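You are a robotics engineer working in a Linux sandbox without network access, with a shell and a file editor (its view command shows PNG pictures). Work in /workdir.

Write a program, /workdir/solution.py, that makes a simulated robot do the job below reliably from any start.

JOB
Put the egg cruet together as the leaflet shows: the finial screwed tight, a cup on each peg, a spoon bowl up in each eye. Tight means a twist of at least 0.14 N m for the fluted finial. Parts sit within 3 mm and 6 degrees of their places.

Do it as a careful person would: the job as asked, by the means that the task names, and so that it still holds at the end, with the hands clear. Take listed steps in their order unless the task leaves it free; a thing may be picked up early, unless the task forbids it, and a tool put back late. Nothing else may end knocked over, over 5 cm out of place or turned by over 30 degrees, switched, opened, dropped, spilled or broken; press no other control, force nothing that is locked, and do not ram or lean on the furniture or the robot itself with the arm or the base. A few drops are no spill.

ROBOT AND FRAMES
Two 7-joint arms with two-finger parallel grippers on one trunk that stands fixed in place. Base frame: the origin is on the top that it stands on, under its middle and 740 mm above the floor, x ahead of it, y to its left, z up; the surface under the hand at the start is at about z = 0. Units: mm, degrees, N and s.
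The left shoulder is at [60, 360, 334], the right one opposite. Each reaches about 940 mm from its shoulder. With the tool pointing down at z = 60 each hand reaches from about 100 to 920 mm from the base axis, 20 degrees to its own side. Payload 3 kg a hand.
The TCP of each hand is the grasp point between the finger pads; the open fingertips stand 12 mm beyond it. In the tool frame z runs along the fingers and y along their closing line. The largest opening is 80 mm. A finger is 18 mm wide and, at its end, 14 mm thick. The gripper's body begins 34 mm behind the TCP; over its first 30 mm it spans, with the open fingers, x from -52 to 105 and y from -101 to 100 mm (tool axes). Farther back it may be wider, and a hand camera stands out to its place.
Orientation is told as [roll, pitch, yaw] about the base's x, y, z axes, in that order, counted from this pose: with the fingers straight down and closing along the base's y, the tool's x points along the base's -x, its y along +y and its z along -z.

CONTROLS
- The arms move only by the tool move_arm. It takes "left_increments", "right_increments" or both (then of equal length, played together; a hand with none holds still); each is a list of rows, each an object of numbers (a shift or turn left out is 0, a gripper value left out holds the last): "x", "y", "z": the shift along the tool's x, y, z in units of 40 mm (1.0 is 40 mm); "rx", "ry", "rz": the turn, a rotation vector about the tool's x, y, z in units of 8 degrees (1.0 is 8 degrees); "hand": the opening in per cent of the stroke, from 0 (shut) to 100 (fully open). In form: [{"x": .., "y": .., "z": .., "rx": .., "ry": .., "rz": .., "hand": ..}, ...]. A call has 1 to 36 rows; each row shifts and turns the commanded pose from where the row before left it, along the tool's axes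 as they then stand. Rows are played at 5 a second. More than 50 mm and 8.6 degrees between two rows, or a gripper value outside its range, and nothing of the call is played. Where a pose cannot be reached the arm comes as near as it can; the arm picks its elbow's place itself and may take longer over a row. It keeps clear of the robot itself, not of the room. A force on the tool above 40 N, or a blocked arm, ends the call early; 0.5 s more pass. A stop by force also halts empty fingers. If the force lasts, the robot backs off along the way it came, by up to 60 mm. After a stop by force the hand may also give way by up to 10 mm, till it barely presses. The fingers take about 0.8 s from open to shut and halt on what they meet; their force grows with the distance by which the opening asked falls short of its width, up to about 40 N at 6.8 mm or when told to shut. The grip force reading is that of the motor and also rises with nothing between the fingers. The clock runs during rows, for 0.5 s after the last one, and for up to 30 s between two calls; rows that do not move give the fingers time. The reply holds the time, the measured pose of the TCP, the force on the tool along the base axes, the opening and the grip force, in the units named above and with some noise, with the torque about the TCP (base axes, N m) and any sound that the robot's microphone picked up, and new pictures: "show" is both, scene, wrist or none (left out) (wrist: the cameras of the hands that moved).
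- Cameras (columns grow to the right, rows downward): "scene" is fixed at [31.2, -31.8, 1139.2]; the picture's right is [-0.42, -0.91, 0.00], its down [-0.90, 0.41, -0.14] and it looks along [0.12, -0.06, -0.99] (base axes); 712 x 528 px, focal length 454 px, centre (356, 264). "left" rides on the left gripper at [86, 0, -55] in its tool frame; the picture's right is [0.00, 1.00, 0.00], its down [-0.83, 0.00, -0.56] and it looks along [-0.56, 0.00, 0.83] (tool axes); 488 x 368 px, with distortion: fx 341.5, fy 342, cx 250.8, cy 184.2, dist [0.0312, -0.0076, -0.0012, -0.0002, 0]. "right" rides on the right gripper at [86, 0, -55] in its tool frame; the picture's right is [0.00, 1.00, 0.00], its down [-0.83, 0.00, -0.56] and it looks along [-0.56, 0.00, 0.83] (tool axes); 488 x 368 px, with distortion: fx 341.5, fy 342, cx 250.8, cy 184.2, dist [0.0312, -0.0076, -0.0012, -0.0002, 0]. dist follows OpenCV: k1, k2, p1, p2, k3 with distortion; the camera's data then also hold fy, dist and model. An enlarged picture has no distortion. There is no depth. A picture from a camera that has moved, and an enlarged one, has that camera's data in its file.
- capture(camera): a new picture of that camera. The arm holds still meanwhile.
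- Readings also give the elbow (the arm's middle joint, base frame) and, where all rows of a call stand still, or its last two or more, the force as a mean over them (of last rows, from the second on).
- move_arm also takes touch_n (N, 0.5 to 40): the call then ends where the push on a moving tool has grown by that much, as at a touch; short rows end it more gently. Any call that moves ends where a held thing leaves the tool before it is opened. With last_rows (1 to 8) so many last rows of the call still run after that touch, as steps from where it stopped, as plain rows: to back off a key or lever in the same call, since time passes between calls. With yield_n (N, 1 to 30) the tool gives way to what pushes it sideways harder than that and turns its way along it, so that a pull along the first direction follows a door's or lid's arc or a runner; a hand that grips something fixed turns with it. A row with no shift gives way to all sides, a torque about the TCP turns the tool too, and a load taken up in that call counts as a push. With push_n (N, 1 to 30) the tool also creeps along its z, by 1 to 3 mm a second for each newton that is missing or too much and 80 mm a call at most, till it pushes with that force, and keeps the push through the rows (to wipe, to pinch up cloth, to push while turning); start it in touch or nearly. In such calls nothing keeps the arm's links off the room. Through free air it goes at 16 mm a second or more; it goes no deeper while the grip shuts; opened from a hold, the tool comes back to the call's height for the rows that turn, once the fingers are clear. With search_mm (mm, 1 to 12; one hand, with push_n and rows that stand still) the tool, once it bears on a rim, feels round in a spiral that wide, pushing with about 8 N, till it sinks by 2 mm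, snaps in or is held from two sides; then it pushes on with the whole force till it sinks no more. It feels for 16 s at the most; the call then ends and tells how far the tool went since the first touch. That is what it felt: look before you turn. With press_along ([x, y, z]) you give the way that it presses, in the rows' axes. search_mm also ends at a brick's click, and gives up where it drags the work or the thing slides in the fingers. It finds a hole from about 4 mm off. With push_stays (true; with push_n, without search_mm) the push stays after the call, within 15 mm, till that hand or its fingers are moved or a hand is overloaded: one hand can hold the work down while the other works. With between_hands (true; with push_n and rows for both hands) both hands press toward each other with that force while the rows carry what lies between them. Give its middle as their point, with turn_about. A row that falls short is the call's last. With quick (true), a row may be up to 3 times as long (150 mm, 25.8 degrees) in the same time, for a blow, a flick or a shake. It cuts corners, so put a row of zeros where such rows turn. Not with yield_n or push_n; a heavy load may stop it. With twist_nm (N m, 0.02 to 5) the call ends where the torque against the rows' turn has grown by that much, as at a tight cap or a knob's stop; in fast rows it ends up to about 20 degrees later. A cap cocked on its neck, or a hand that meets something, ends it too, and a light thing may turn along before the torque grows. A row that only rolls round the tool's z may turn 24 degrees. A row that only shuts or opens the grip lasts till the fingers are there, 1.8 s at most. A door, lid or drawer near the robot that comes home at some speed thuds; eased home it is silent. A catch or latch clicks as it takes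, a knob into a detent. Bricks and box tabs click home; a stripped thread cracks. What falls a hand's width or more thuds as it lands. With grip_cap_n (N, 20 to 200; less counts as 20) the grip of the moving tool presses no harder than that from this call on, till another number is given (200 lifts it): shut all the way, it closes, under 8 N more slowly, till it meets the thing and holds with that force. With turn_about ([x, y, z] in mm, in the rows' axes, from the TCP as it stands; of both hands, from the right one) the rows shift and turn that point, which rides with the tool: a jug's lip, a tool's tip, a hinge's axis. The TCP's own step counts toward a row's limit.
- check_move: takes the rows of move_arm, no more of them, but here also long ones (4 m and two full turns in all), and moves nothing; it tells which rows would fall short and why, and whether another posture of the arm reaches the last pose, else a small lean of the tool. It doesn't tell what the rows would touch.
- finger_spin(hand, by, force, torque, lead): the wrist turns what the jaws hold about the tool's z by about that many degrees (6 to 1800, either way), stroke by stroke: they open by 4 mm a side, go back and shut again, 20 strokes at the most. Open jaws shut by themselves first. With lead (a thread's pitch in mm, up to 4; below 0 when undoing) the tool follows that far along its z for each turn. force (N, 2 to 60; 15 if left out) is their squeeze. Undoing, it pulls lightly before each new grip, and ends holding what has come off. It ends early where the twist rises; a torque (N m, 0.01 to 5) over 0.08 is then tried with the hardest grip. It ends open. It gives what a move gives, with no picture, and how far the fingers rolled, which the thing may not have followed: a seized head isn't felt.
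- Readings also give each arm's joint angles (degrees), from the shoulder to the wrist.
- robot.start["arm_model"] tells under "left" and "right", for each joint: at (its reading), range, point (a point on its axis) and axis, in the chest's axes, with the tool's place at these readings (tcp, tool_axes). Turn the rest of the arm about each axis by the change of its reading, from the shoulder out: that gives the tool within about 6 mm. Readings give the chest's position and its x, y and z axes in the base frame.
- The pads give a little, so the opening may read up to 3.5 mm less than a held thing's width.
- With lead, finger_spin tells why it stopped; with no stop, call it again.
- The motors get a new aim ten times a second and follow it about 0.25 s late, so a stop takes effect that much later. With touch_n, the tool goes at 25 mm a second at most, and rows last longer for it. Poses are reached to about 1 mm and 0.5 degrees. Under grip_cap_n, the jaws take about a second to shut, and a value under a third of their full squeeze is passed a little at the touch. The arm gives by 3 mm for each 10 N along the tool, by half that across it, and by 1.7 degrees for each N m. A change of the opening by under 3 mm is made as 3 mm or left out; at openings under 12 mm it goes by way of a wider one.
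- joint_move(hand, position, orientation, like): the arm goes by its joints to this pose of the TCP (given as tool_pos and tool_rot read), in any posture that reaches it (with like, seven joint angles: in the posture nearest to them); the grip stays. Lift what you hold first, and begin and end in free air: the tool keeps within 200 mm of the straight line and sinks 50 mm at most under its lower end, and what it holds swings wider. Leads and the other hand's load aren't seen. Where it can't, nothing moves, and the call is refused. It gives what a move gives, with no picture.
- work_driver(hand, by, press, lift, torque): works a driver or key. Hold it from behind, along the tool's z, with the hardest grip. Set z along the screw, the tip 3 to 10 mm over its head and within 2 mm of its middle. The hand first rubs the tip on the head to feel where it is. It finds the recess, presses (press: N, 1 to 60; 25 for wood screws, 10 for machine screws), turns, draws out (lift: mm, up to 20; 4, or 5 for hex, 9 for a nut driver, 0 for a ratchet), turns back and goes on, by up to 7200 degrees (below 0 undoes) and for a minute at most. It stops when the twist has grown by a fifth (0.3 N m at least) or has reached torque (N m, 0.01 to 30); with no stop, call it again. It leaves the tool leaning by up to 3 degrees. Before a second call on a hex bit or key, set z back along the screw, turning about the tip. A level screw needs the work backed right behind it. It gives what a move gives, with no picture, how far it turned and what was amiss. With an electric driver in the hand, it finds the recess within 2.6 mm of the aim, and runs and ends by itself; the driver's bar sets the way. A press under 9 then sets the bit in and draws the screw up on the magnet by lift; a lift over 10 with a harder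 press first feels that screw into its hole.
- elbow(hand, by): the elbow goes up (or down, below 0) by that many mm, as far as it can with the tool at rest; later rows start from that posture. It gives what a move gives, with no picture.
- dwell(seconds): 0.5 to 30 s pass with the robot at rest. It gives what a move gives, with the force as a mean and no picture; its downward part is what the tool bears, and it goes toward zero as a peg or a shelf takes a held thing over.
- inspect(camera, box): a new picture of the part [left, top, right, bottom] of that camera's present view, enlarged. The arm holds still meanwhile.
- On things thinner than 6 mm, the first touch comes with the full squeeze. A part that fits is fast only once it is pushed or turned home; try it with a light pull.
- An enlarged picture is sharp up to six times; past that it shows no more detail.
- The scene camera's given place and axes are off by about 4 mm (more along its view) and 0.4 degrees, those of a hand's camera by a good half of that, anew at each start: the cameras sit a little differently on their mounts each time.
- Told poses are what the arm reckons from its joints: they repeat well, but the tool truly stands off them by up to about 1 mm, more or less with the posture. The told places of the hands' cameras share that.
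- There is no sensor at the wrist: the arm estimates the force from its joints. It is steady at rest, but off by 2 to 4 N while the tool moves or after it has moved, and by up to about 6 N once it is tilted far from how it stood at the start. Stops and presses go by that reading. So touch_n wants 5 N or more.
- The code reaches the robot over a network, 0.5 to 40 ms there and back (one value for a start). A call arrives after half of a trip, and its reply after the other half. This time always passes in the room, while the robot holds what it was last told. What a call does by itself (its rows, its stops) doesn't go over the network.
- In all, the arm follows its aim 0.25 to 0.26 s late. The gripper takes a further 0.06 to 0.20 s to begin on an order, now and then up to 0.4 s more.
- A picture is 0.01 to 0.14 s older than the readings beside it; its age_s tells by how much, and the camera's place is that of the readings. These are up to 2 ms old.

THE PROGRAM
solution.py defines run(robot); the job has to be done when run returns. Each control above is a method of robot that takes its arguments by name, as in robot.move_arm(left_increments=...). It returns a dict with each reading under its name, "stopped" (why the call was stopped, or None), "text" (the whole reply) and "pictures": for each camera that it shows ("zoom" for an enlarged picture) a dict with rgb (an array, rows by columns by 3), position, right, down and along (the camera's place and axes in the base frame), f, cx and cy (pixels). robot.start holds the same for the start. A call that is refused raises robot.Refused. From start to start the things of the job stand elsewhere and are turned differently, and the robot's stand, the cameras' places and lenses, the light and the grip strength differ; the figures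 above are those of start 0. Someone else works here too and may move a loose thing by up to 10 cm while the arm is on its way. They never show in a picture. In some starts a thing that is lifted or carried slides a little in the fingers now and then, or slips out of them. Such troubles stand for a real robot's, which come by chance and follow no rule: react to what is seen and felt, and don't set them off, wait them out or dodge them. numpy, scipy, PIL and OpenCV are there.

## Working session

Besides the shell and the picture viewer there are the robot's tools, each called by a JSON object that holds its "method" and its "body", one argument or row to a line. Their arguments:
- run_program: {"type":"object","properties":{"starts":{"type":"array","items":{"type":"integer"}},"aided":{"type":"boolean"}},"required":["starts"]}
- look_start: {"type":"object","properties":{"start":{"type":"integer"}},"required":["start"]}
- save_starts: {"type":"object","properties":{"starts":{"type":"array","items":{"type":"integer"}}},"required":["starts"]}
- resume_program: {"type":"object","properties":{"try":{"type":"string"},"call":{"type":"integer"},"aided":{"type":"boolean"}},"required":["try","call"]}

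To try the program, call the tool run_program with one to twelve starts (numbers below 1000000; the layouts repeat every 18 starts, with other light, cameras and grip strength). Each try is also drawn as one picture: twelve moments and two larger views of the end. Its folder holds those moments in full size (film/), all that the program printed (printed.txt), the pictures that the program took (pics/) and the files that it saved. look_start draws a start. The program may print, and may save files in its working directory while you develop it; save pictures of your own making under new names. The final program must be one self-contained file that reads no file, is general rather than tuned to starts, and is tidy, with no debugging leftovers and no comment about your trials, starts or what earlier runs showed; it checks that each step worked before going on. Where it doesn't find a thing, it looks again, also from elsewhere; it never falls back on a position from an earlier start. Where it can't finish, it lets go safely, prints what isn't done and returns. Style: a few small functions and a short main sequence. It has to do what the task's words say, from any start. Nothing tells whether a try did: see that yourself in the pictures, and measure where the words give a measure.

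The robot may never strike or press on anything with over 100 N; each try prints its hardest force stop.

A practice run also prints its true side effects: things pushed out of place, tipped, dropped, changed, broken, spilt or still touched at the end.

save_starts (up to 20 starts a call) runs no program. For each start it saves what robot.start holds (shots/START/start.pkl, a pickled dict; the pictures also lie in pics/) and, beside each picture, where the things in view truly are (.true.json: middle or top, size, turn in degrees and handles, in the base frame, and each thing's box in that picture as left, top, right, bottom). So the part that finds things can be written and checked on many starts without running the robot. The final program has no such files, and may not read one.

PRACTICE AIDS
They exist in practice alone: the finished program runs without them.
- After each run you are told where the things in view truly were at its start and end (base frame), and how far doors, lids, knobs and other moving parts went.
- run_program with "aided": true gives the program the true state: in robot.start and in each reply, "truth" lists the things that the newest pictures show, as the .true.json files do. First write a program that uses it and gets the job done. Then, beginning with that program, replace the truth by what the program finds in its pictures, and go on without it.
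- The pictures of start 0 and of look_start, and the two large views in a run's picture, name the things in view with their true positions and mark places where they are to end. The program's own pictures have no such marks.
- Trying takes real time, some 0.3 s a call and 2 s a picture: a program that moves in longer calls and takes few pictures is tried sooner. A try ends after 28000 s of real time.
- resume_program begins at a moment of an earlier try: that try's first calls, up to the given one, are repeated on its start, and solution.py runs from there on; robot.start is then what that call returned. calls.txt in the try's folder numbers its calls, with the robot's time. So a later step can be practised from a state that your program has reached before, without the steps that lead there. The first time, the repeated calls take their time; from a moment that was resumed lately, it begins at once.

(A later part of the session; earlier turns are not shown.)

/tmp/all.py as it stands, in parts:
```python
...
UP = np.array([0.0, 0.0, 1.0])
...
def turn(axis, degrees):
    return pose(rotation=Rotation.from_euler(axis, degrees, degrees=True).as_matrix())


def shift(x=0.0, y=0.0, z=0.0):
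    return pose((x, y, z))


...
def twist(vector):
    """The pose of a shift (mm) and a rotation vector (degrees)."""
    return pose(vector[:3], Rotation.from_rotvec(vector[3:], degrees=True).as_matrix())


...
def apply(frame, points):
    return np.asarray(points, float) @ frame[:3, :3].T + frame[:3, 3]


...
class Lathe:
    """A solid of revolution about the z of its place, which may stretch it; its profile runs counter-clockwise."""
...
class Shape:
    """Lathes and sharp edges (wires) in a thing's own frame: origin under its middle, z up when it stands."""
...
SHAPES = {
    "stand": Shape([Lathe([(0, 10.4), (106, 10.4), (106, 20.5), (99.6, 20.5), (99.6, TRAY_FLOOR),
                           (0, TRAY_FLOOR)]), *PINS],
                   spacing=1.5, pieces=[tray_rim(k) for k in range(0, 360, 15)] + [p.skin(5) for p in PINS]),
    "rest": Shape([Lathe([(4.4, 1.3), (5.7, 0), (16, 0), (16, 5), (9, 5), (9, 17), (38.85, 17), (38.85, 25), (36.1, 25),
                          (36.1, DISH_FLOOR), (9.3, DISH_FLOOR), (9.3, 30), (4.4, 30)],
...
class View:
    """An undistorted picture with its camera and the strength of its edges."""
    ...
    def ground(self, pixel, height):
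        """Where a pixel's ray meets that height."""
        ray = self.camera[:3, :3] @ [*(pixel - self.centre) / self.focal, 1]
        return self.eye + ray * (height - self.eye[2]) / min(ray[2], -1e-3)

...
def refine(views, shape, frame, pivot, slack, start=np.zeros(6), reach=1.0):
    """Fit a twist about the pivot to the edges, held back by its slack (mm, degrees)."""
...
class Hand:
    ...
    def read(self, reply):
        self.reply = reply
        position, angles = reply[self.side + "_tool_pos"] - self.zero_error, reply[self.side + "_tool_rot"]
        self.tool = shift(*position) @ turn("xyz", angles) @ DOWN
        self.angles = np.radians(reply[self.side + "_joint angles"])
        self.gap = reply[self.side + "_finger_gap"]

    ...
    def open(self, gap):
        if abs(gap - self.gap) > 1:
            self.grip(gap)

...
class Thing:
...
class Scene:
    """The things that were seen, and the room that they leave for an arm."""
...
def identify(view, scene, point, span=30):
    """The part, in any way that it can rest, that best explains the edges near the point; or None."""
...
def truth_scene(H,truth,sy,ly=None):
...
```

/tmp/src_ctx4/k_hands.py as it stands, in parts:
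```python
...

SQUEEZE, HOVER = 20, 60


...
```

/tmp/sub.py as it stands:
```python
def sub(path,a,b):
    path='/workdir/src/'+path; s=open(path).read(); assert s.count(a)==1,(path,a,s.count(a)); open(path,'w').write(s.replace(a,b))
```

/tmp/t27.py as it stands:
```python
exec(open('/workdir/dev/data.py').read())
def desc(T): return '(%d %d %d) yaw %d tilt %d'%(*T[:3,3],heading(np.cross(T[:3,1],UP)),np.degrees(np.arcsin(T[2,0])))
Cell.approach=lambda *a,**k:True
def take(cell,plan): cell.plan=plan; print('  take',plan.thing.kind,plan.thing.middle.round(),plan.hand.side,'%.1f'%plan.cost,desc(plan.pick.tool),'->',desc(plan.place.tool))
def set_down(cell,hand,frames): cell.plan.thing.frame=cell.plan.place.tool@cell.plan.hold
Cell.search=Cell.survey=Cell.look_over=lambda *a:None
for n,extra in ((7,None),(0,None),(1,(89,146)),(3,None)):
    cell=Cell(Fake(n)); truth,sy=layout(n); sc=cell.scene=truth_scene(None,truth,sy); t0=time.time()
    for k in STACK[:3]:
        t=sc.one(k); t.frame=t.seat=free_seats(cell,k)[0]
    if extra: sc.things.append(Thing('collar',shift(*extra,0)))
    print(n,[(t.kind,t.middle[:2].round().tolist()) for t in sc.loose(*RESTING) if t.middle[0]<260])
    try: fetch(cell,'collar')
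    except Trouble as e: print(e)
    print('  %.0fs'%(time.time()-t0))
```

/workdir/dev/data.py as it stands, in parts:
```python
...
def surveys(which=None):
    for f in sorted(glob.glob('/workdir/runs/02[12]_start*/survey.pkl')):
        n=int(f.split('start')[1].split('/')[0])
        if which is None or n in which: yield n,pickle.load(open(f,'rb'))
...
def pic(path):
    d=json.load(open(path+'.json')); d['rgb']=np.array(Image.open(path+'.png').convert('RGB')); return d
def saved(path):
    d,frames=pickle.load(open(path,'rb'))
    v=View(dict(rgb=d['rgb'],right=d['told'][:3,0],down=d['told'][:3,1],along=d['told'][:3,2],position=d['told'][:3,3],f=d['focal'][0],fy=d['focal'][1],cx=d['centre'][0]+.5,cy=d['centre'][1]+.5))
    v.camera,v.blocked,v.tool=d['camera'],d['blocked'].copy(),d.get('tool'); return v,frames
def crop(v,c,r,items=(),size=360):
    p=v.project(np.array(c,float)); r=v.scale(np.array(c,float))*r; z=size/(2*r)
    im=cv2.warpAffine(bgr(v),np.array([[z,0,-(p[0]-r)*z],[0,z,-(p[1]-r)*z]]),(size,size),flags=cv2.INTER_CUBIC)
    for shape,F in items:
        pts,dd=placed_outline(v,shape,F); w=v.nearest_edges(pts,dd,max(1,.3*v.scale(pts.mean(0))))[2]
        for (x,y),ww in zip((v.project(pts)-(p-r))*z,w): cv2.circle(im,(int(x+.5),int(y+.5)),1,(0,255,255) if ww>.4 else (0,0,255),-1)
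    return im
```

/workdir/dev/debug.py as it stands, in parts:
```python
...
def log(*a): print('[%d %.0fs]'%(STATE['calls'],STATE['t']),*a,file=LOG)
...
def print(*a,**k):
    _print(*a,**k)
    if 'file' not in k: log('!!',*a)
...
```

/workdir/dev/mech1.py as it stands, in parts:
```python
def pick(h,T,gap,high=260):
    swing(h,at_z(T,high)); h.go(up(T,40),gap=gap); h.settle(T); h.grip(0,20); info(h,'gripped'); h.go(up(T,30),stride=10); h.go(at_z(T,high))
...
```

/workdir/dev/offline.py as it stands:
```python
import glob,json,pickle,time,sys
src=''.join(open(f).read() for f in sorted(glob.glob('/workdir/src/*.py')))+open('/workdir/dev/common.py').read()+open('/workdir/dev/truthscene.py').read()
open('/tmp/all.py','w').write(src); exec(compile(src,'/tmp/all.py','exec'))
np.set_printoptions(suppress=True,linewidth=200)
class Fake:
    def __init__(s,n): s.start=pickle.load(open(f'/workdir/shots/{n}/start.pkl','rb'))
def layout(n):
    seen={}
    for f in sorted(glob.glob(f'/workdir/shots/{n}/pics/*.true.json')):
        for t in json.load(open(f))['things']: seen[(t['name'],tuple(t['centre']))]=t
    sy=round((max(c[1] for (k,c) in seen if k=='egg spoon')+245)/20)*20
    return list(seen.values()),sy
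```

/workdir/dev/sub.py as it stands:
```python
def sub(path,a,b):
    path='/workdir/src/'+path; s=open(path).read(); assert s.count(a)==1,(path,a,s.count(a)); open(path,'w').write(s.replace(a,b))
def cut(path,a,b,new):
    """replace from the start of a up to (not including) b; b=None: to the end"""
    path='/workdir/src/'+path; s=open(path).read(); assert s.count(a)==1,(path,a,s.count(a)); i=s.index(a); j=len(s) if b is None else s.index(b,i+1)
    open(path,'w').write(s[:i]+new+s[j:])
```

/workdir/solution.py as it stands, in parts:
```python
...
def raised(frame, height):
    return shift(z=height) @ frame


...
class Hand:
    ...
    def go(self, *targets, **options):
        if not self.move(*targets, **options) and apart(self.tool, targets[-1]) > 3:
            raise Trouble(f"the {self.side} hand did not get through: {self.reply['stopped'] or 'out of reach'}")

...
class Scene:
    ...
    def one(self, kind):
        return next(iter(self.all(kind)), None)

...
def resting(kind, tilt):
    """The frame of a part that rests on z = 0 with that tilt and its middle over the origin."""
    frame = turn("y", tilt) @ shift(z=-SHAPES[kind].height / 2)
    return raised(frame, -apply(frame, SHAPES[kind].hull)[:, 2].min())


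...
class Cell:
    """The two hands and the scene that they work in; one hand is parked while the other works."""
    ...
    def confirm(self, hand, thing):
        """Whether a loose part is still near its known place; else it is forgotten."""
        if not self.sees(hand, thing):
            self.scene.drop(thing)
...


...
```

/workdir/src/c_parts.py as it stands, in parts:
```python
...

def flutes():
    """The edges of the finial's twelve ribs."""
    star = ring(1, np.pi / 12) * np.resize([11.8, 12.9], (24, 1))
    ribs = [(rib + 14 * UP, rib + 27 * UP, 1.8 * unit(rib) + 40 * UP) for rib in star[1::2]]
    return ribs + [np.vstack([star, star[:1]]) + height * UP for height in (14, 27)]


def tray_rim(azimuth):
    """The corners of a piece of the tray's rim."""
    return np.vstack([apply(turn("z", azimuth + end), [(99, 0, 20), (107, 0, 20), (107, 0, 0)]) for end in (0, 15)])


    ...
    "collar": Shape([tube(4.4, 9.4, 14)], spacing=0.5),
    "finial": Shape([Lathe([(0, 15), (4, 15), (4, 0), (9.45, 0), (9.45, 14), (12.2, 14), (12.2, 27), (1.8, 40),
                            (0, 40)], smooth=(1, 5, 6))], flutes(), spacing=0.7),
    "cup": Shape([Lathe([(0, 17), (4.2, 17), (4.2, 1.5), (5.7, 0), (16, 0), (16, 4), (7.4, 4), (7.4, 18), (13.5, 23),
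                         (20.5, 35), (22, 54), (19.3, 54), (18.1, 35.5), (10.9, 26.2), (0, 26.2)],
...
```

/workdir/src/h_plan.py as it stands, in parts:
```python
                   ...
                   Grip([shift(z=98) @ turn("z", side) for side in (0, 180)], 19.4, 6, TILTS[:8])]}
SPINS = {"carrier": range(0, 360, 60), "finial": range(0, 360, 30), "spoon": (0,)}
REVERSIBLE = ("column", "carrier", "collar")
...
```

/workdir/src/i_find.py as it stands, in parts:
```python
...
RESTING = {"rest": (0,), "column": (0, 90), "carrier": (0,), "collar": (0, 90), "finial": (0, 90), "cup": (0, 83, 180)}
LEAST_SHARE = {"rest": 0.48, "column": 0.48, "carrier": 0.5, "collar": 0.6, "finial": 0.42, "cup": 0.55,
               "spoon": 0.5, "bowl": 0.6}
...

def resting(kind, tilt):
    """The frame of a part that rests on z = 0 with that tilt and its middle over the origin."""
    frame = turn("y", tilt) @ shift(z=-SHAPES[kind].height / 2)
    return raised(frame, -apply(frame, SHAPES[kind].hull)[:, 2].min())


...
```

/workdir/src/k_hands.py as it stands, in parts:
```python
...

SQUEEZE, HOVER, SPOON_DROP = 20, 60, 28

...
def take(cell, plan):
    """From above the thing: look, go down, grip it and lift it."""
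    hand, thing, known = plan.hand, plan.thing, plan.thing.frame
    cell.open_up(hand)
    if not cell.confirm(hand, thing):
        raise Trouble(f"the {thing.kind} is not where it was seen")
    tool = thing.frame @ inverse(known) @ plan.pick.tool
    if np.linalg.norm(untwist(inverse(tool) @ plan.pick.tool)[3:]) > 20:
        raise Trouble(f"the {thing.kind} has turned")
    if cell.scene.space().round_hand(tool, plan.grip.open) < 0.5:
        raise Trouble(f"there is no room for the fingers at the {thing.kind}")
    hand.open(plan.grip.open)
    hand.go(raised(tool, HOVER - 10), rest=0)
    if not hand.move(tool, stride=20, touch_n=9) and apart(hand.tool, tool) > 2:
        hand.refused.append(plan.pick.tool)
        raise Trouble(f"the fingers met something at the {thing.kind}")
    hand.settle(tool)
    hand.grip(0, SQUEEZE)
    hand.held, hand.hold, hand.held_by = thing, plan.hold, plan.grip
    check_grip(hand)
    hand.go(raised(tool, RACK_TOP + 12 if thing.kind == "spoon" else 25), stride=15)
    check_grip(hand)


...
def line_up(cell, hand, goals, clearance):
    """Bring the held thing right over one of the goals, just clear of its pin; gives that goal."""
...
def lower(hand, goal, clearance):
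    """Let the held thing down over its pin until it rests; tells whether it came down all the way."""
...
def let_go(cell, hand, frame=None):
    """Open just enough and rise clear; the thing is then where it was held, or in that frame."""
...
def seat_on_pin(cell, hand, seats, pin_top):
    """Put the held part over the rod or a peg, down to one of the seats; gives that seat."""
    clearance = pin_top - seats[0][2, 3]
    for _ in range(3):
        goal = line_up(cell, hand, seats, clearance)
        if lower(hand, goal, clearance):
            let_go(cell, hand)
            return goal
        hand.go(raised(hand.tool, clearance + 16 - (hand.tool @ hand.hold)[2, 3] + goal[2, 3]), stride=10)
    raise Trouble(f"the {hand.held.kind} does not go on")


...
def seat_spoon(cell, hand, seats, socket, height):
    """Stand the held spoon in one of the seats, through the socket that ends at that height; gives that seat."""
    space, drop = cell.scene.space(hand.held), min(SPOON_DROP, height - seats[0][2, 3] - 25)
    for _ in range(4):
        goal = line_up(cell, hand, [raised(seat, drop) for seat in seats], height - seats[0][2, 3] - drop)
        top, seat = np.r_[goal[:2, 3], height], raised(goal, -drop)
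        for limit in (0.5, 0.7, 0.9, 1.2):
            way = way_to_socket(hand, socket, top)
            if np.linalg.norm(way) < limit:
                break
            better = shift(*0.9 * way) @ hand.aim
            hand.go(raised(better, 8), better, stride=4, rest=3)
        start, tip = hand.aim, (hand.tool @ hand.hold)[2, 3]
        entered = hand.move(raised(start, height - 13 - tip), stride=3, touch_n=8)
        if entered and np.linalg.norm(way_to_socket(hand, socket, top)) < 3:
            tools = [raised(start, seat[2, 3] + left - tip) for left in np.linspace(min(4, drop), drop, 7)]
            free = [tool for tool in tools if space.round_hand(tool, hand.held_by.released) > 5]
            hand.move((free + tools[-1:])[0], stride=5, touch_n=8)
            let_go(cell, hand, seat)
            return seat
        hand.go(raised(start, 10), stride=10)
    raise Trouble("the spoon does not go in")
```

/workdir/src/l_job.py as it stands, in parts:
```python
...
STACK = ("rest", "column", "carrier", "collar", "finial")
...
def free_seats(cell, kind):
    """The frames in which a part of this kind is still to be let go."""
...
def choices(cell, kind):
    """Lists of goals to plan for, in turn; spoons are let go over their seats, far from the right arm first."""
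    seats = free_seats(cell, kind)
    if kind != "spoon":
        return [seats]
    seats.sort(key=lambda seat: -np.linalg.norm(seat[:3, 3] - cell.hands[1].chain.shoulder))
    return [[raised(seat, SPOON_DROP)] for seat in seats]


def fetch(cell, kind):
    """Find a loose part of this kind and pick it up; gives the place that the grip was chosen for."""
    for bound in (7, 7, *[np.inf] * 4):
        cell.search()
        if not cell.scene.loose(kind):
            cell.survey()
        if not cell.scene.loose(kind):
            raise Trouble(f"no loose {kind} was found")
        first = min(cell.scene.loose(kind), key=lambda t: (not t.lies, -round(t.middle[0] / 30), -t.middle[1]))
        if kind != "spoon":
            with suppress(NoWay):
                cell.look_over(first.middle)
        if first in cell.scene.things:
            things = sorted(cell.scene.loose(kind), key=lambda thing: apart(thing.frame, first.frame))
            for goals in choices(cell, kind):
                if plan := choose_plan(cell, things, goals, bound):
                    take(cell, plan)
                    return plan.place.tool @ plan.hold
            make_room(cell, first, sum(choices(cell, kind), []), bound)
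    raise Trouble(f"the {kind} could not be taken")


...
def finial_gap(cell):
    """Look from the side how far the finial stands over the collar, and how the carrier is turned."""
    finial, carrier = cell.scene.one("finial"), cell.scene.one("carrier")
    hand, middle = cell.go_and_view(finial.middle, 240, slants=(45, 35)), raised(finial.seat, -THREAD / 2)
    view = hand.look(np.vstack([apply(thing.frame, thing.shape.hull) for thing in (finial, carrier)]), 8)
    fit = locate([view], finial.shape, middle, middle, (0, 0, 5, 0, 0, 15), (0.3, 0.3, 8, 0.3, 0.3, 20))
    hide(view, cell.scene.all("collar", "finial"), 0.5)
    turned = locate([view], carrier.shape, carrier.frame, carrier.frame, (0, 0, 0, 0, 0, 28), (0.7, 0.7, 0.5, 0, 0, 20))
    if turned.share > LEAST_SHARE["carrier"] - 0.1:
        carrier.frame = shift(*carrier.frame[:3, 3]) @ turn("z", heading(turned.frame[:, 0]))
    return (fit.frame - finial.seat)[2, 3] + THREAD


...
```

```bash
cd /workdir; grep -h "finial" runs/035_start85/log.txt | cut -c1-150 | head -14; echo; grep -h "finial" runs/035_start70/log.txt | cut -c1-150 | head -12; cat > /tmp/t35.py <<'EOF'
exec(open('/workdir/dev/data.py').read())
fs=sorted(glob.glob('/workdir/runs/035_start85/o*finial.pkl'))[:6]+sorted(glob.glob('/workdir/runs/035_start70/o*sees_finial.pkl'))[:2]
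ims=[]
for f in fs:
    v,fr=saved(f); c=apply(fr[1],20*UP); print(f.split('/')[-1])
    ims.append(np.vstack([crop(v,c,28,[],320),crop(v,c,28,[(SHAPES['finial'],fr[1])],320)]))
ims+=[ims[0]*0]*(8-len(ims))
cv2.imwrite('/workdir/v/m.png',np.vstack([np.hstack(ims[:4]),np.hstack(ims[4:])]))
EOF
rm -f v/m.png; python3 /tmp/t35.py
```

```text
[56 110s] identify [ 368. -177.] -> ('finial', [380.6, -177.7, 21.5], 89) cpu 2
[237 429s]   sees finial d [-0.  -2.9  0.  -0.   0.   0. ] share 0.44 shown 1.00 ev 40 (400.8 -177.2 21.2) ln 88.9
[323 570s] choose_plan finial [ 381. -175.   22.] left cost 0.7 | (379 -174 27) yaw -6 tilt -8 -> (357 -24 154) yaw -59 tilt 79 cpu 0
[325 571s]   sees finial d [-0.8 -0.8 -0.1 -0.   1.3  1.5] share 0.40 shown 1.00 ev 24 (401.7 -176.0 21.5) ln 90.2
[338 592s]   see_held finial d [ 4.7 -0.2 -3.3  0.  -5.9 -0.1] share 0.24 shown 0.72 ev -33 (358.0 -23.7 158.3) ln 5.8
[345 601s]   seen_in_seat finial d [ 0.8 -0.4 -0.   0.   0.1  7.1] share 0.30 shown 0.41 ev -8 (354.9 -20.3 132.5) ln 0.1
[349 610s]   seen_in_seat finial d [ 0.3  0.9 -0.  -0.1  0.2 -6.4] share 0.32 shown 1.00 ev -15 (355.9 -19.3 132.5) ln 0.2
[353 616s]   seen_in_seat finial d [ 1.5  0.3  0.3 -0.4  0.2  3.7] share 0.33 shown 1.00 ev -11 (356.0 -20.5 132.8) ln 0.4
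[357 625s]   seen_in_seat finial d [ 0.9 -0.   0.2  0.3  0.1  4.7] share 0.34 shown 1.00 ev -5 (355.4 -20.2 132.7) ln 0.3
[357 625s] drop [('finial', [355.0, -19.0, 152.0])] cpu 0
[357 625s] !! Trying anew: the finial is not seen in its place
[463 815s] !! Trying anew: no loose finial was found
[514 917s] !! Trying anew: no loose finial was found
[563 996s] !! Trying anew: no loose finial was found

[100 187s] identify [487. -50.] -> ('finial', [500.6, -32.0, 21.6], 90) cpu 2
[254 446s] choose_plan finial [499. -29.  22.] right cost 1.9 | (497 -27 29) yaw 137 tilt 29 -> (277 101 28) yaw -150 tilt 0 cpu 1
[256 447s]   sees finial d [-1.3 -0.9  0.2 -0.   0.9  0.4] share 0.47 shown 1.00 ev 48 (485.0 -45.1 21.7) ln 89.7
[268 464s]   see_held finial d [-1.5 -0.7  0.5 -0.5 15.  -0.3] share 0.64 shown 0.87 ev 102 (286.0 83.9 41.6) ln 90.4
[274 476s]   see_held finial d [ 0.1 -0.   0.1 -0.2 -1.  -0.1] share 0.57 shown 0.87 ev 80 (462.8 -442.7 41.9) ln 90.2
[291 501s] choose_plan finial [ 457. -463.   23.] right cost 0.5 | (455 -465 30) yaw 59 tilt -27 -> (360 -116 155) yaw 29 tilt 60 cpu 0
[293 502s]   sees finial d [ 0.   0.4 -0.1  0.   1.3  1.7] share 0.34 shown 1.00 ev -3 (466.6 -445.8 22.8) ln 89.3
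[293 502s] drop [('finial', [457.0, -463.0, 23.0])] cpu 0
[293 502s] !! Trying anew: the finial is not where it was seen
[299 512s] identify [ 447. -481.] -> ('finial', [456.8, -463.2, 21.6], 86) cpu 2
[310 527s] choose_plan finial [ 456. -463.   22.] right cost 0.5 | (455 -465 28) yaw 59 tilt -26 -> (360 -116 155) yaw 29 tilt 59 cpu 0
[312 529s]   sees finial d [-1.3  0.7  0.2  0.   3.2  1.4] share 0.33 shown 1.00 ev -9 (467.4 -444.9 21.8) ln 90.0
o237_sees_finial.pkl
o325_sees_finial.pkl
o338_see_held_finial.pkl
o345_seen_in_seat_finial.pkl
o349_seen_in_seat_finial.pkl
o353_seen_in_seat_finial.pkl
o256_sees_finial.pkl
o293_sees_finial.pkl
```

View /workdir/v/m.png

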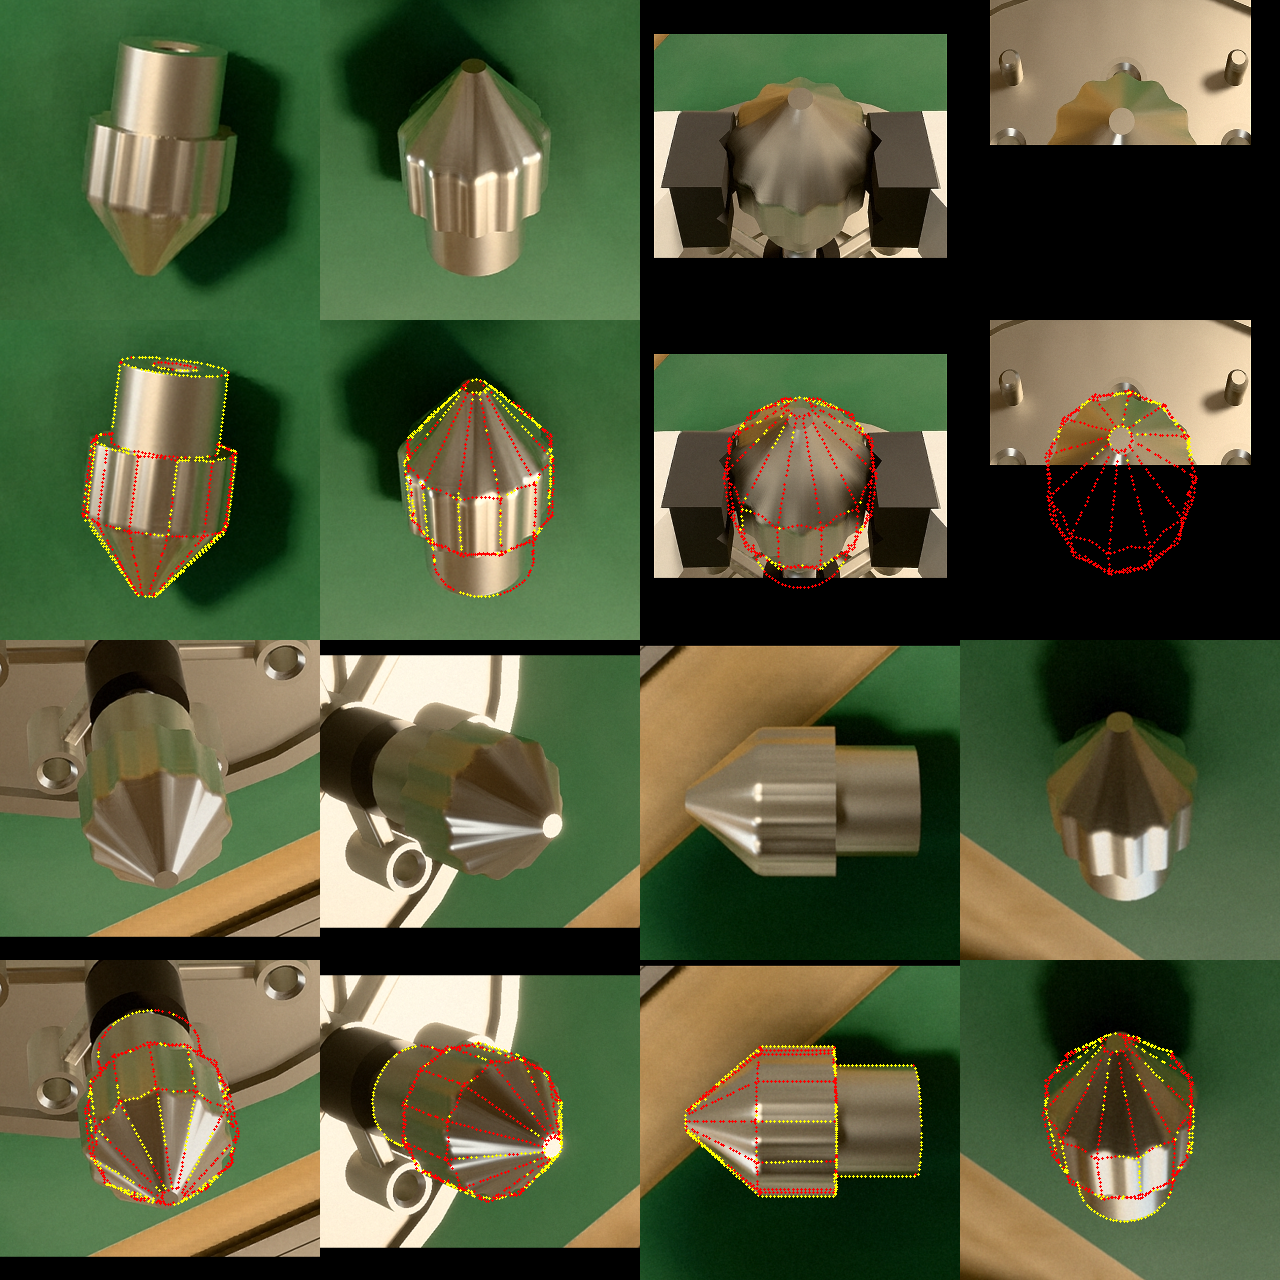

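```bash
cd /workdir && cat > /tmp/t36.py <<'EOF'
exec(open('/workdir/dev/data.py').read())
fs=[f for f in sorted(glob.glob('/workdir/runs/03[1345]_start*/o*_finial.pkl'))]
fs=[f for i,f in enumerate(fs) if not('start70' in f and int(f.split('/o')[1].split('_')[0])>320)]
class L2(Lathe):
    omit=()
    def edges(s,eye,spacing): return [e for i,e in enumerate(Lathe.edges(s,eye,spacing)) if i not in s.omit]
def wavy(z,lo=11.8,hi=12.9,n=96):
    a=np.linspace(0,2*np.pi,n+1); r=(lo+hi)/2-(hi-lo)/2*np.cos(12*a); return np.c_[r*np.cos(a),r*np.sin(a),z+0*a]
def prof(r,t=2.0): return [(0,15),(4,15),(4,0),(9.45,0),(9.45,14),(r,14),(r,27),(t,40),(0,40)]
def B(r,omit,smooth,wires,faint=()):
    l=L2(prof(r),smooth=smooth,faint=faint); l.omit=omit; return Shape([l],wires,spacing=.7)
M={'old':SHAPES['finial'],
 'A1':B(12.6,(),(1,6),[]),
 'A2':B(12.6,(),(1,4,6),[],(5,6)),
 'B1':B(12.7,(5,6),(1,),[wavy(14),wavy(27)]),
 'B2':B(12.7,(5,6),(1,4),[wavy(14),wavy(27)]),
 'B3':B(12.7,(5,6),(1,4),[wavy(14)]),
}
res={k:[] for k in M}; tags=[]
for f in fs[int(sys.argv[1])::2]:
    v,fr=saved(f); F=fr[1]; piv=F@shift(z=20); tags.append(f.split('/o')[1].split('_',1)[1][:7])
    for k,s in M.items():
        fit=max((refine([v],s,F@turn('z',a),piv,(1,1,1,2,2,8),reach=1.2) for a in ((0,10,20) if k[0]!='A' else (0,))),key=lambda x:x.evidence)
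        off=shift(*v.camera[:3,0]*7)
        bad=refine([v],s,off@F@shift(z=20)@turn('x',35)@shift(z=-20),off@piv,(1,1,1,2,2,8),reach=1.2)
        res[k].append((fit.share,bad.share,fit.evidence))
pickle.dump((tags,res),open('/tmp/r%s.pkl'%sys.argv[1],'wb'))
EOF
cat > /tmp/t37.py <<'EOF'
import pickle,numpy as np
a,b=[pickle.load(open('/tmp/r%d.pkl'%i,'rb')) for i in (0,1)]
tags=np.array(a[0]+b[0])
for k in a[1]:
    r=np.array(a[1][k]+b[1][k]); print(k,end=': ')
    for t in sorted(set(tags)):
        x=r[tags==t]; print(t,len(x),'min %.2f med %.2f bad %.2f/%.2f ev %d |'%(x[:,0].min(),np.median(x[:,0]),np.median(x[:,1]),x[:,1].max(),np.median(x[:,2])),end=' ')
    print()
EOF
python3 /tmp/t36.py 0 & python3 /tmp/t36.py 1; wait; python3 /tmp/t37.py
```

```text
old: finial_ 12 min 0.50 med 0.56 bad 0.11/0.17 ev 92 | see_hel 22 min 0.35 med 0.65 bad 0.14/0.22 ev 79 | seen_in 20 min 0.52 med 0.59 bad 0.12/0.17 ev 94 | sees_fi 32 min 0.05 med 0.61 bad 0.09/0.20 ev 114 | 
A1: finial_ 12 min 0.52 med 0.57 bad 0.12/0.23 ev 30 | see_hel 22 min 0.35 med 0.71 bad 0.14/0.27 ev 48 | seen_in 20 min 0.38 med 0.63 bad 0.14/0.23 ev 37 | sees_fi 32 min 0.05 med 0.65 bad 0.09/0.18 ev 50 | 
A2: finial_ 12 min 0.60 med 0.67 bad 0.13/0.25 ev 32 | see_hel 22 min 0.39 med 0.74 bad 0.15/0.29 ev 41 | seen_in 20 min 0.47 med 0.71 bad 0.14/0.28 ev 34 | sees_fi 32 min 0.06 med 0.70 bad 0.10/0.21 ev 46 | 
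B1: finial_ 12 min 0.60 med 0.65 bad 0.11/0.23 ev 45 | see_hel 22 min 0.48 med 0.73 bad 0.14/0.25 ev 48 | seen_in 20 min 0.55 med 0.71 bad 0.13/0.27 ev 50 | sees_fi 32 min 0.05 med 0.67 bad 0.09/0.16 ev 59 | 
B2: finial_ 12 min 0.60 med 0.65 bad 0.11/0.23 ev 46 | see_hel 22 min 0.49 med 0.73 bad 0.14/0.25 ev 47 | seen_in 20 min 0.52 med 0.72 bad 0.13/0.32 ev 50 | sees_fi 32 min 0.05 med 0.67 bad 0.09/0.18 ev 58 | 
B3: finial_ 12 min 0.61 med 0.66 bad 0.13/0.27 ev 33 | see_hel 22 min 0.29 med 0.77 bad 0.15/0.27 ev 47 | seen_in 20 min 0.57 med 0.74 bad 0.13/0.28 ev 39 | sees_fi 32 min 0.06 med 0.73 bad 0.10/0.19 ev 56 | 
```

```bash
cd /workdir && cat > /tmp/e5.py <<'EOF'
import sys; sys.path.insert(0,'/workdir/dev')
from sub import *
cut('c_parts.py','def flutes','def tray_rim','')
cut('c_parts.py','''    "finial": Shape(''','''    "cup": Shape(''','''    "finial": Shape([Lathe([(0, 15), (4, 15), (4, 0), (9.45, 0), (9.45, 14), (12.6, 14), (12.6, 27), (2, 40), (0, 40)],
                           smooth=(1, 4, 6), faint=(5, 6))], spacing=0.7),
''')
sub('h_plan.py','"finial": range(0, 360, 30), ','')
sub('l_job.py','(0, 0, 5, 0, 0, 15), (0.3, 0.3, 8, 0.3, 0.3, 20)','(0, 0, 5, 0, 0, 0), (0.3, 0.3, 8, 0.3, 0.3, 0)')
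EOF
grep -q "def flutes" src/c_parts.py && python3 /tmp/e5.py; ./build.sh dev/debug.py; ls runs/035_start85/pics | sed -n '20,26p'; sed -n '55,58p' runs/035_start85/calls.txt | cut -c1-150; grep -m3 "identify\|calibrate" runs/035_start85/log.txt
```

```text
048_left.png
055_left.json
055_left.png
061_left.json
061_left.png
067_left.json
067_left.png
55 110.2 s inspect
56 112.0 s inspect
57 113.9 s inspect
58 116.0 s inspect
[20 33s] calibrate [ 1.5 -2.2 -1.3  0.   0.1  0. ] (354.4 -18.6 9.0) ln 0.0 cpu 3
[39 72s] calibrate [ 0.7  0.7 -3.4  0.  -0.1 -0. ] (355.4 -20.2 9.0) ln 0.0 cpu 3
[55 110s] identify [ 460. -228.] -> ('carrier', [463.2, -213.9, 17.0], 0) cpu 2
```

```bash
cd /workdir && grep -l "identify" /tmp/t*.py; ls runs/035_start85/pics | sed 's/.*_//' | sort | uniq -c; python3 - <<'EOF'
exec(open('/workdir/dev/data.py').read())
for n,d in surveys():
    print(n,list(d.keys()),len(d['shots']),[s[0] for s in d['shots']][:14]); break
print([n for n,d in surveys()])
EOF
```

```text
/tmp/t10.py
/tmp/t4.py
/tmp/t4b.py
     71 left.json
     71 left.png
      6 right.json
      6 right.png
      1 scene.json
      1 scene.png
    257 zoom.json
    257 zoom.png
18 ['shots', 'stand', 'err', 'mount', 'truth', 'start'] 23 ['first', 'cal', 'cal', 'cal', 'survey', ('zoom', ('spoon rest', (450.0, 40.0, 24.0))), ('zoom', ('cream column', (356.0, 79.0, 29.0))), ('zoom', ('plated egg cup', (438.0, 218.0, 36.0))), ('zoom', ('plated egg cup', (546.0, 273.0, 19.0))), ('zoom', ('plated egg cup', (481.0, 121.0, 36.0))), ('zoom', ('plated egg cup', (364.0, 200.0, 36.0))), 'survey', 'survey', 'survey']
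[18, 19, 20, 23, 25, 26, 27]
```

```bash
cd /workdir && cat > /tmp/t38.py <<'EOF'
exec(open('/workdir/dev/data.py').read())
import re
runs=sorted(glob.glob('/workdir/runs/03[2345]_start*'))[int(sys.argv[1])::2]
rec=[]; _refit=refit
def refit(views,thing,*a,**k):
    f=_refit(views,thing,*a,**k); rec.append((thing.kind,f.share,f.evidence)); return f
for r in runs:
    L=open(r+'/log.txt').read(); cal=re.findall(r'calibrate \[(.*?)\] \((\S+) (\S+)',L); err=twist(np.array(cal[0][0].split(),float)); sy=float(cal[0][2])
    hits=[(np.array(a.split(),float),k) for a,k in re.findall(r"identify \[(.*?)\] -> \('(\w+)'",L)]
    sc=Scene(); sc.things+=[Thing('board',shift(355,sy,9))]; out=[]; seen=set()
    for f in sorted(glob.glob(r+'/pics/*_zoom.json'))[:70]:
        d=json.load(open(f)); pos,al=np.array(d['position']),np.array(d['along']); spot=pos+al*(22-pos[2])/al[2]
        v0=View(dict(d,rgb=np.zeros((368,488,3))) if 0 else pic(f[:-5]),err) if pos[2]>330 else None
        if v0 is None: continue
        c=v0.ground(v0.size/2,22)
        for i,(p,k) in enumerate(hits):
            if k in('finial','column','collar') and np.linalg.norm(c[:2]-p)<9 and i not in seen:
                seen.add(i); rec.clear(); t=identify(v0,sc,np.r_[p,22]); fin=max([x for x in rec if x[0]=='finial'] or [(0,0,0)],key=lambda x:x[2]); oth=max([x for x in rec if x[0]!='finial'] or [('',0,0)],key=lambda x:x[2])
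                out.append('%s>%s fin %.2f/%d %s %.2f/%d'%(k[:4],t and t.kind[:4],fin[1],fin[2],oth[0][:4],oth[1],oth[2]))
    print(r[-7:],' | '.join(out),flush=True)
EOF
python3 /tmp/t38.py 0 > /tmp/a.txt 2>&1 & python3 /tmp/t38.py 1 > /tmp/b.txt 2>&1; wait; cat /tmp/a.txt /tmp/b.txt
```

```text
start59 fini>fini fin 0.62/31 coll 0.36/1 | coll>coll fin 0.21/-22 coll 0.74/67 | colu>colu fin 0.00/0 colu 0.63/47
start62 fini>fini fin 0.65/47 coll 0.45/12 | coll>coll fin 0.18/-26 coll 0.75/67 | colu>colu fin 0.26/-14 colu 0.67/59
start66 fini>fini fin 0.75/65 coll 0.72/44 | colu>colu fin 0.23/-19 colu 0.56/37 | coll>coll fin 0.28/-10 coll 0.78/75
start59 fini>fini fin 0.63/32 colu 0.32/-4 | coll>coll fin 0.23/-19 coll 0.74/67 | colu>colu fin 0.00/0 colu 0.64/50
start62 fini>fini fin 0.63/45 coll 0.44/10 | coll>coll fin 0.24/-13 coll 0.73/64 | colu>colu fin 0.25/-15 colu 0.65/54
start66 fini>fini fin 0.77/68 coll 0.72/44 | colu>colu fin 0.00/0 colu 0.58/40 | coll>coll fin 0.26/-13 coll 0.77/72
start68 fini>None fin 0.50/24 coll 0.48/16 | coll>coll fin 0.41/9 coll 0.72/43 | colu>colu fin 0.49/22 colu 0.63/37
start71 coll>coll fin 0.16/-30 coll 0.63/48 | colu>colu fin 0.23/-19 colu 0.63/48
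start61 fini>fini fin 0.62/32 coll 0.58/27 | colu>colu fin 0.40/3 colu 0.51/28 | coll>coll fin 0.22/-20 coll 0.74/67
start64 fini>fini fin 0.62/42 coll 0.41/7 | coll>coll fin 0.33/-2 coll 0.68/56
start67 fini>fini fin 0.63/44 coll 0.58/27 | colu>colu fin 0.39/3 colu 0.70/65 | coll>coll fin 0.34/0 coll 0.85/85
start61 fini>None fin 0.56/25 coll 0.57/26 | colu>None fin 0.38/2 colu 0.50/25 | coll>coll fin 0.21/-22 coll 0.73/65
start64 fini>fini fin 0.64/46 coll 0.50/17 | coll>coll fin 0.31/-5 coll 0.69/58
start67 fini>fini fin 0.63/45 coll 0.60/29 | colu>colu fin 0.36/0 colu 0.69/62 | coll>coll fin 0.26/-15 coll 0.85/84
start70 colu>colu fin 0.00/0 colu 0.58/41 | coll>coll fin 0.34/-2 coll 0.76/69 | fini>fini fin 0.67/51 coll 0.67/38 | fini>fini fin 0.65/43 cup 0.44/39 | fini>fini fin 0.65/43 cup 0.44/39 | fini>fini fin 0.65/43 cup 0.44/39 | fini>fini fin 0.64/47 cup 0.45/42 | fini>fini fin 0.64/47 cup 0.45/42 | fini>fini fin 0.65/43 cup 0.44/39 | fini>fini fin 0.65/43 cup 0.45/42
start85 fini>fini fin 0.66/49 coll 0.59/28 | colu>colu fin 0.22/-20 colu 0.77/78 | coll>coll fin 0.22/-20 coll 0.77/71
```

```bash
cd /workdir && python3 - <<'EOF'
import sys; sys.path.insert(0,'/workdir/dev')
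from sub import *
cut('i_find.py','LEAST_SHARE = ','\n\ndef resting','''LEAST_SHARE = {"rest": 0.48, "column": 0.48, "carrier": 0.5, "collar": 0.6, "finial": 0.47, "cup": 0.55,
               "spoon": 0.5, "bowl": 0.6}
LEAST_EVIDENCE = {"rest": 60, "column": 24, "carrier": 150, "collar": 35, "finial": 20, "cup": 80}
''')
EOF
n=$(grep -n "column is not in" runs/035_start68/log.txt | cut -d: -f1); sed -n "$((n-4)),$((n+48))p" runs/035_start68/log.txt | grep -v usual | cut -c1-165; echo; grep -B4 -A7 "31.5 mm" runs/035_start71/log.txt | cut -c1-165
```

```text
[162 295s] make_room done cpu 10
[174 310s] choose_plan column [395.  60.  29.] left cost 1.3 | (396 57 32) yaw -60 tilt 52 -> (356 -121 79) yaw -59 tilt 52 cpu 1
[176 312s]   sees column d [-0.2  0.4  0.  -0.  -0.  -0. ] share 0.79 shown 1.00 ev 77 (394.9 60.5 8.6) ln 0.4
[182 321s]   * move_arm row 4 (left hand): the held thing left the tool;   [395.0, 59.0, 57.9] F [0.6, -0.7, -0.2] gap 6.7
[182 321s] !! Trying anew: the column is not in the fingers (opening 6.7 mm)
[185 326s] drop [('column', [394.0, 60.0, 53.0])] cpu 0
[191 331s] identify [404.  50.] -> ('column', [409.9, 33.0, 20.7], 91) cpu 2
[207 361s] choose_plan column [410.  33.  21.] right cost 0.8 | (411 30 27) yaw 119 tilt -21 -> (358 -113 78) yaw 60 tilt 70 cpu 1
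[209 362s]   sees column d [-0.2  1.6 -0.3  0.  -1.6 -0.1] share 0.86 shown 1.00 ev 81 (401.5 51.4 20.4) ln 89.7
[217 374s] take gap 20.9 cpu 0
[222 381s]   see_held column d [-1.  -0.1  5.5  0.1 13.7  0.1] share 0.66 shown 0.74 ev 41 (349.1 -128.8 152.4) ln 13.8
[226 390s]   * move_arm row 21 (right hand): changed by as much as was asked;   [358.8, -114.1, 78.6] F [-1.5, -1.9, 0.8] gap 20.9
[226 390s] lower True dz 0.5 cpu 0
[230 394s]   seen_in_seat column d [-0.2  0.  -0.   0.   0.   0. ] share 0.51 shown 0.70 ev 17 (355.0 -120.0 55.5) ln 0.0
[240 408s] choose_plan carrier [ 414. -337.   17.] right cost 0.6 | (415 -338 25) yaw -52 tilt 44 -> (356 -118 111) yaw 30 tilt 45 cpu 0
[241 408s]   sees carrier d [ 0.7  1.4 -0.   0.  -0.  -0. ] share 0.71 shown 0.93 ev 334 (414.6 -335.4 9.0) ln 0.0
[248 418s] take gap 70.7 cpu 0
[253 424s]   see_held carrier d [-1.   0.   0.3  0.  -0.5 -0.5] share 0.62 shown 0.64 ev 171 (355.8 -119.7 151.9) ln 0.6
[257 432s]   * move_arm row 12 (right hand): changed by as much as was asked;   [356.8, -119.2, 111.3] F [-2.3, -0.8, 1.9] gap 70.7
[257 432s] lower True dz -1.1 cpu 0
[260 435s]   seen_in_seat carrier d [ 0.2  0.8 -0.5  0.3 -0.2  0.1] share 0.65 shown 0.90 ev 264 (355.3 -119.1 95.0) ln 0.4
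[266 442s] choose_plan none cpu 1
[266 442s] choose_plan none cpu 3
[266 442s] make_room done cpu 33
[272 475s] choose_plan none cpu 1
[272 475s] choose_plan none cpu 3
[272 475s] make_room done cpu 33
[282 517s] choose_plan collar [184. 229.   9.] right cost 13.8 | (186 228 16) yaw -5 tilt 30 -> (362 -119 120) yaw -179 tilt -59 cpu 2
[284 518s]   sees collar d [-0.2  0.5 -0.  -0.   1.1 -0.1] share 0.80 shown 1.00 ev 56 (191.3 228.1 9.5) ln 90.4
[292 530s] take gap 17.2 cpu 0
[298 543s]   see_held collar d [-1.3  0.   0.8 -0.1  0.6  0.1] share 0.81 shown 0.67 ev 43 (352.7 -119.5 154.0) ln 0.8
[298 543s] !! Trying anew: there is no way to place the collar as it is held
[304 555s]   see_held collar d [-1.4  0.   1.5 -0.   0.5  0. ] share 0.77 shown 0.68 ev 39 (427.2 -379.0 36.7) ln 90.7
[320 581s] choose_plan collar [ 435. -379.   18.] right cost 4.5 | (437 -379 25) yaw 179 tilt -29 -> (358 -113 121) yaw 60 tilt 59 cpu 2
[322 582s]   sees collar d [ 0.3  0.3 -0.2 -0.   0.3  0. ] share 0.79 shown 1.00 ev 73 (428.6 -379.0 18.0) ln 89.9
[330 594s] take gap 17.1 cpu 0
[335 602s]   see_held collar d [ 0.4  0.   0.6 -0.   0.3  0. ] share 0.81 shown 0.82 ev 59 (353.3 -120.9 153.5) ln 0.5
[335 602s] !! Trying anew: there is no way to place the collar as it is held
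[340 610s]   see_held collar d [-0.3  0.   0.2 -0.  -0.1  0. ] share 0.84 shown 0.83 ev 64 (428.4 -379.5 40.4) ln 90.0
[356 639s] choose_plan collar [ 436. -380.   18.] right cost 4.7 | (438 -379 25) yaw 179 tilt -30 -> (358 -113 120) yaw 60 tilt 59 cpu 2
[358 641s]   sees collar d [-0.4  0.2  0.1  0.  -0.1  0.1] share 0.81 shown 1.00 ev 76 (428.4 -379.5 17.8) ln 89.9
[366 653s] take gap 17.1 cpu 0
[371 660s]   see_held collar d [ 0.1  0.1  0.5 -0.   0.   0.1] share 0.80 shown 0.82 ev 58 (353.8 -120.2 153.3) ln 0.1
[375 667s]   * move_arm row 8 (right hand): changed by as much as was asked;   [359.0, -113.6, 125.2] F [-1.5, -1.4, 4.2] gap 17.1
[375 667s] lower True dz 4.4 cpu 0
[379 671s]   seen_in_seat collar d [-1.2  0.1 -0.1 -0.1  0.  -0.1] share 0.85 shown 1.00 ev 83 (354.5 -120.8 111.4) ln 0.1

[434 835s]   seen_in_seat cup d [-0.  -0.2 -0.5  0.1  0.6  0.1] share 0.82 shown 1.00 ev 163 (419.9 17.2 25.0) ln 0.6
[449 868s] choose_plan cup [373. 313.  36.] left cost 0.3 | (375 313 60) yaw 0 tilt 38 -> (288 -58 76) yaw -135 tilt 38 cpu 1
[451 870s]   sees cup d [ 0.  -0.8 -0.   0.   0.   0. ] share 0.86 shown 1.00 ev 167 (373.2 312.3 9.0) ln 0.0
[459 882s]   * move_arm row 4 (left hand): the held thing left the tool;   [375.6, 311.7, 85.6] F [1.1, -4.0, -0.3] gap 31.5
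[459 882s] !! Trying anew: the cup is not in the fingers (opening 31.5 mm)
[462 886s] drop [('cup', [373.0, 312.0, 61.0])] cpu 0
[467 890s] identify [377. 304.] -> ('cup', [372.9, 311.3, 36.0], 0) cpu 2
[478 904s] choose_plan cup [373. 311.  36.] left cost 0.3 | (374 311 60) yaw 0 tilt 38 -> (288 -58 76) yaw -135 tilt 38 cpu 1
[480 905s]   sees cup d [ 0. -0. -0.  0.  0.  0.] share 0.86 shown 1.00 ev 168 (372.9 311.3 9.0) ln 0.0
[486 915s] take gap 41.0 cpu 0
[491 923s]   usual d [-0.  -0.   0.2 -0.   0.8 -0. ] share 0.76 ev 75
[491 923s]   see_held cup d [-0.6 -0.   0.8  0.3  0.9  0.2] share 0.76 shown 0.56 ev 79 (290.2 -57.4 56.5) ln 0.9
```

```bash
cd /workdir && cat > /tmp/e6.py <<'EOF'
import sys; sys.path.insert(0,'/workdir/dev')
from sub import *
sub('k_hands.py','SQUEEZE, HOVER, SPOON_DROP = 20, 60, 28','''SQUEEZE, HOVER = 20, 60
SLIDES = {"collar": 7, "spoon": 28}  # so far over its seat a threaded part may be let go, to spare the fingers room''')
sub('k_hands.py','min(SPOON_DROP,','min(SLIDES["spoon"],')
cut('k_hands.py','''    clearance = pin_top - seats''','''        hand.go(raised(hand.tool, clearance + 16''','''    slide = SLIDES.get(hand.held.kind, 0)
    clearance = pin_top - seats[0][2, 3] - slide
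    for _ in range(3):
        goal = line_up(cell, hand, [raised(seat, slide) for seat in seats], clearance)
        if lower(hand, goal, clearance):
            let_go(cell, hand)
            return raised(goal, -slide)
''')
cut('l_job.py','''    """Lists of goals to plan for''','def fetch','''    """Lists of goals to plan for, in turn; spoons go far from the right arm first."""
    goals = [raised(seat, SLIDES.get(kind, 0)) for seat in free_seats(cell, kind)]
    goals.sort(key=lambda goal: -np.linalg.norm(goal[:3, 3] - cell.hands[1].chain.shoulder))
    return [[goal] for goal in goals] if kind == "spoon" else [goals]


''')
sub('k_hands.py','''    if not cell.confirm(hand, thing):
''','''    if not cell.confirm(hand, thing):
        hand.refused.append(plan.pick.tool)
''')
EOF
python3 /tmp/e6.py && ./build.sh dev/debug.py && grep -n SPOON_DROP solution.py; cat > /tmp/t39.py <<'EOF'
exec(open('/tmp/t27.py').read().split('for n,extra')[0])
for n,F in ((14,shift(184.3,228.1,0)@turn('z',180-5)@resting('collar',90)),(3,None)):
    cell=Cell(Fake(n)); truth,sy=layout(n); sc=cell.scene=truth_scene(None,truth,sy); t0=time.time()
    for k in STACK[:3]:
        t=sc.one(k); t.frame=t.seat=free_seats(cell,k)[0]
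    if F is not None: sc.things.append(Thing('collar',F))
    try: fetch(cell,'collar')
    except Trouble as e: print(e)
    print('  %.0fs'%(time.time()-t0))
EOF
python3 /tmp/t39.py
```

```text
  take collar [184. 228.   9.] left 4.3 (187 227 16) yaw -4 tilt 38 -> (358 -126 128) yaw 119 tilt -52
  1s
  take collar [186. 244.   9.] right 5.9 (188 244 16) yaw 5 tilt 38 -> (362 -120 128) yaw 180 tilt -52
  1s
```

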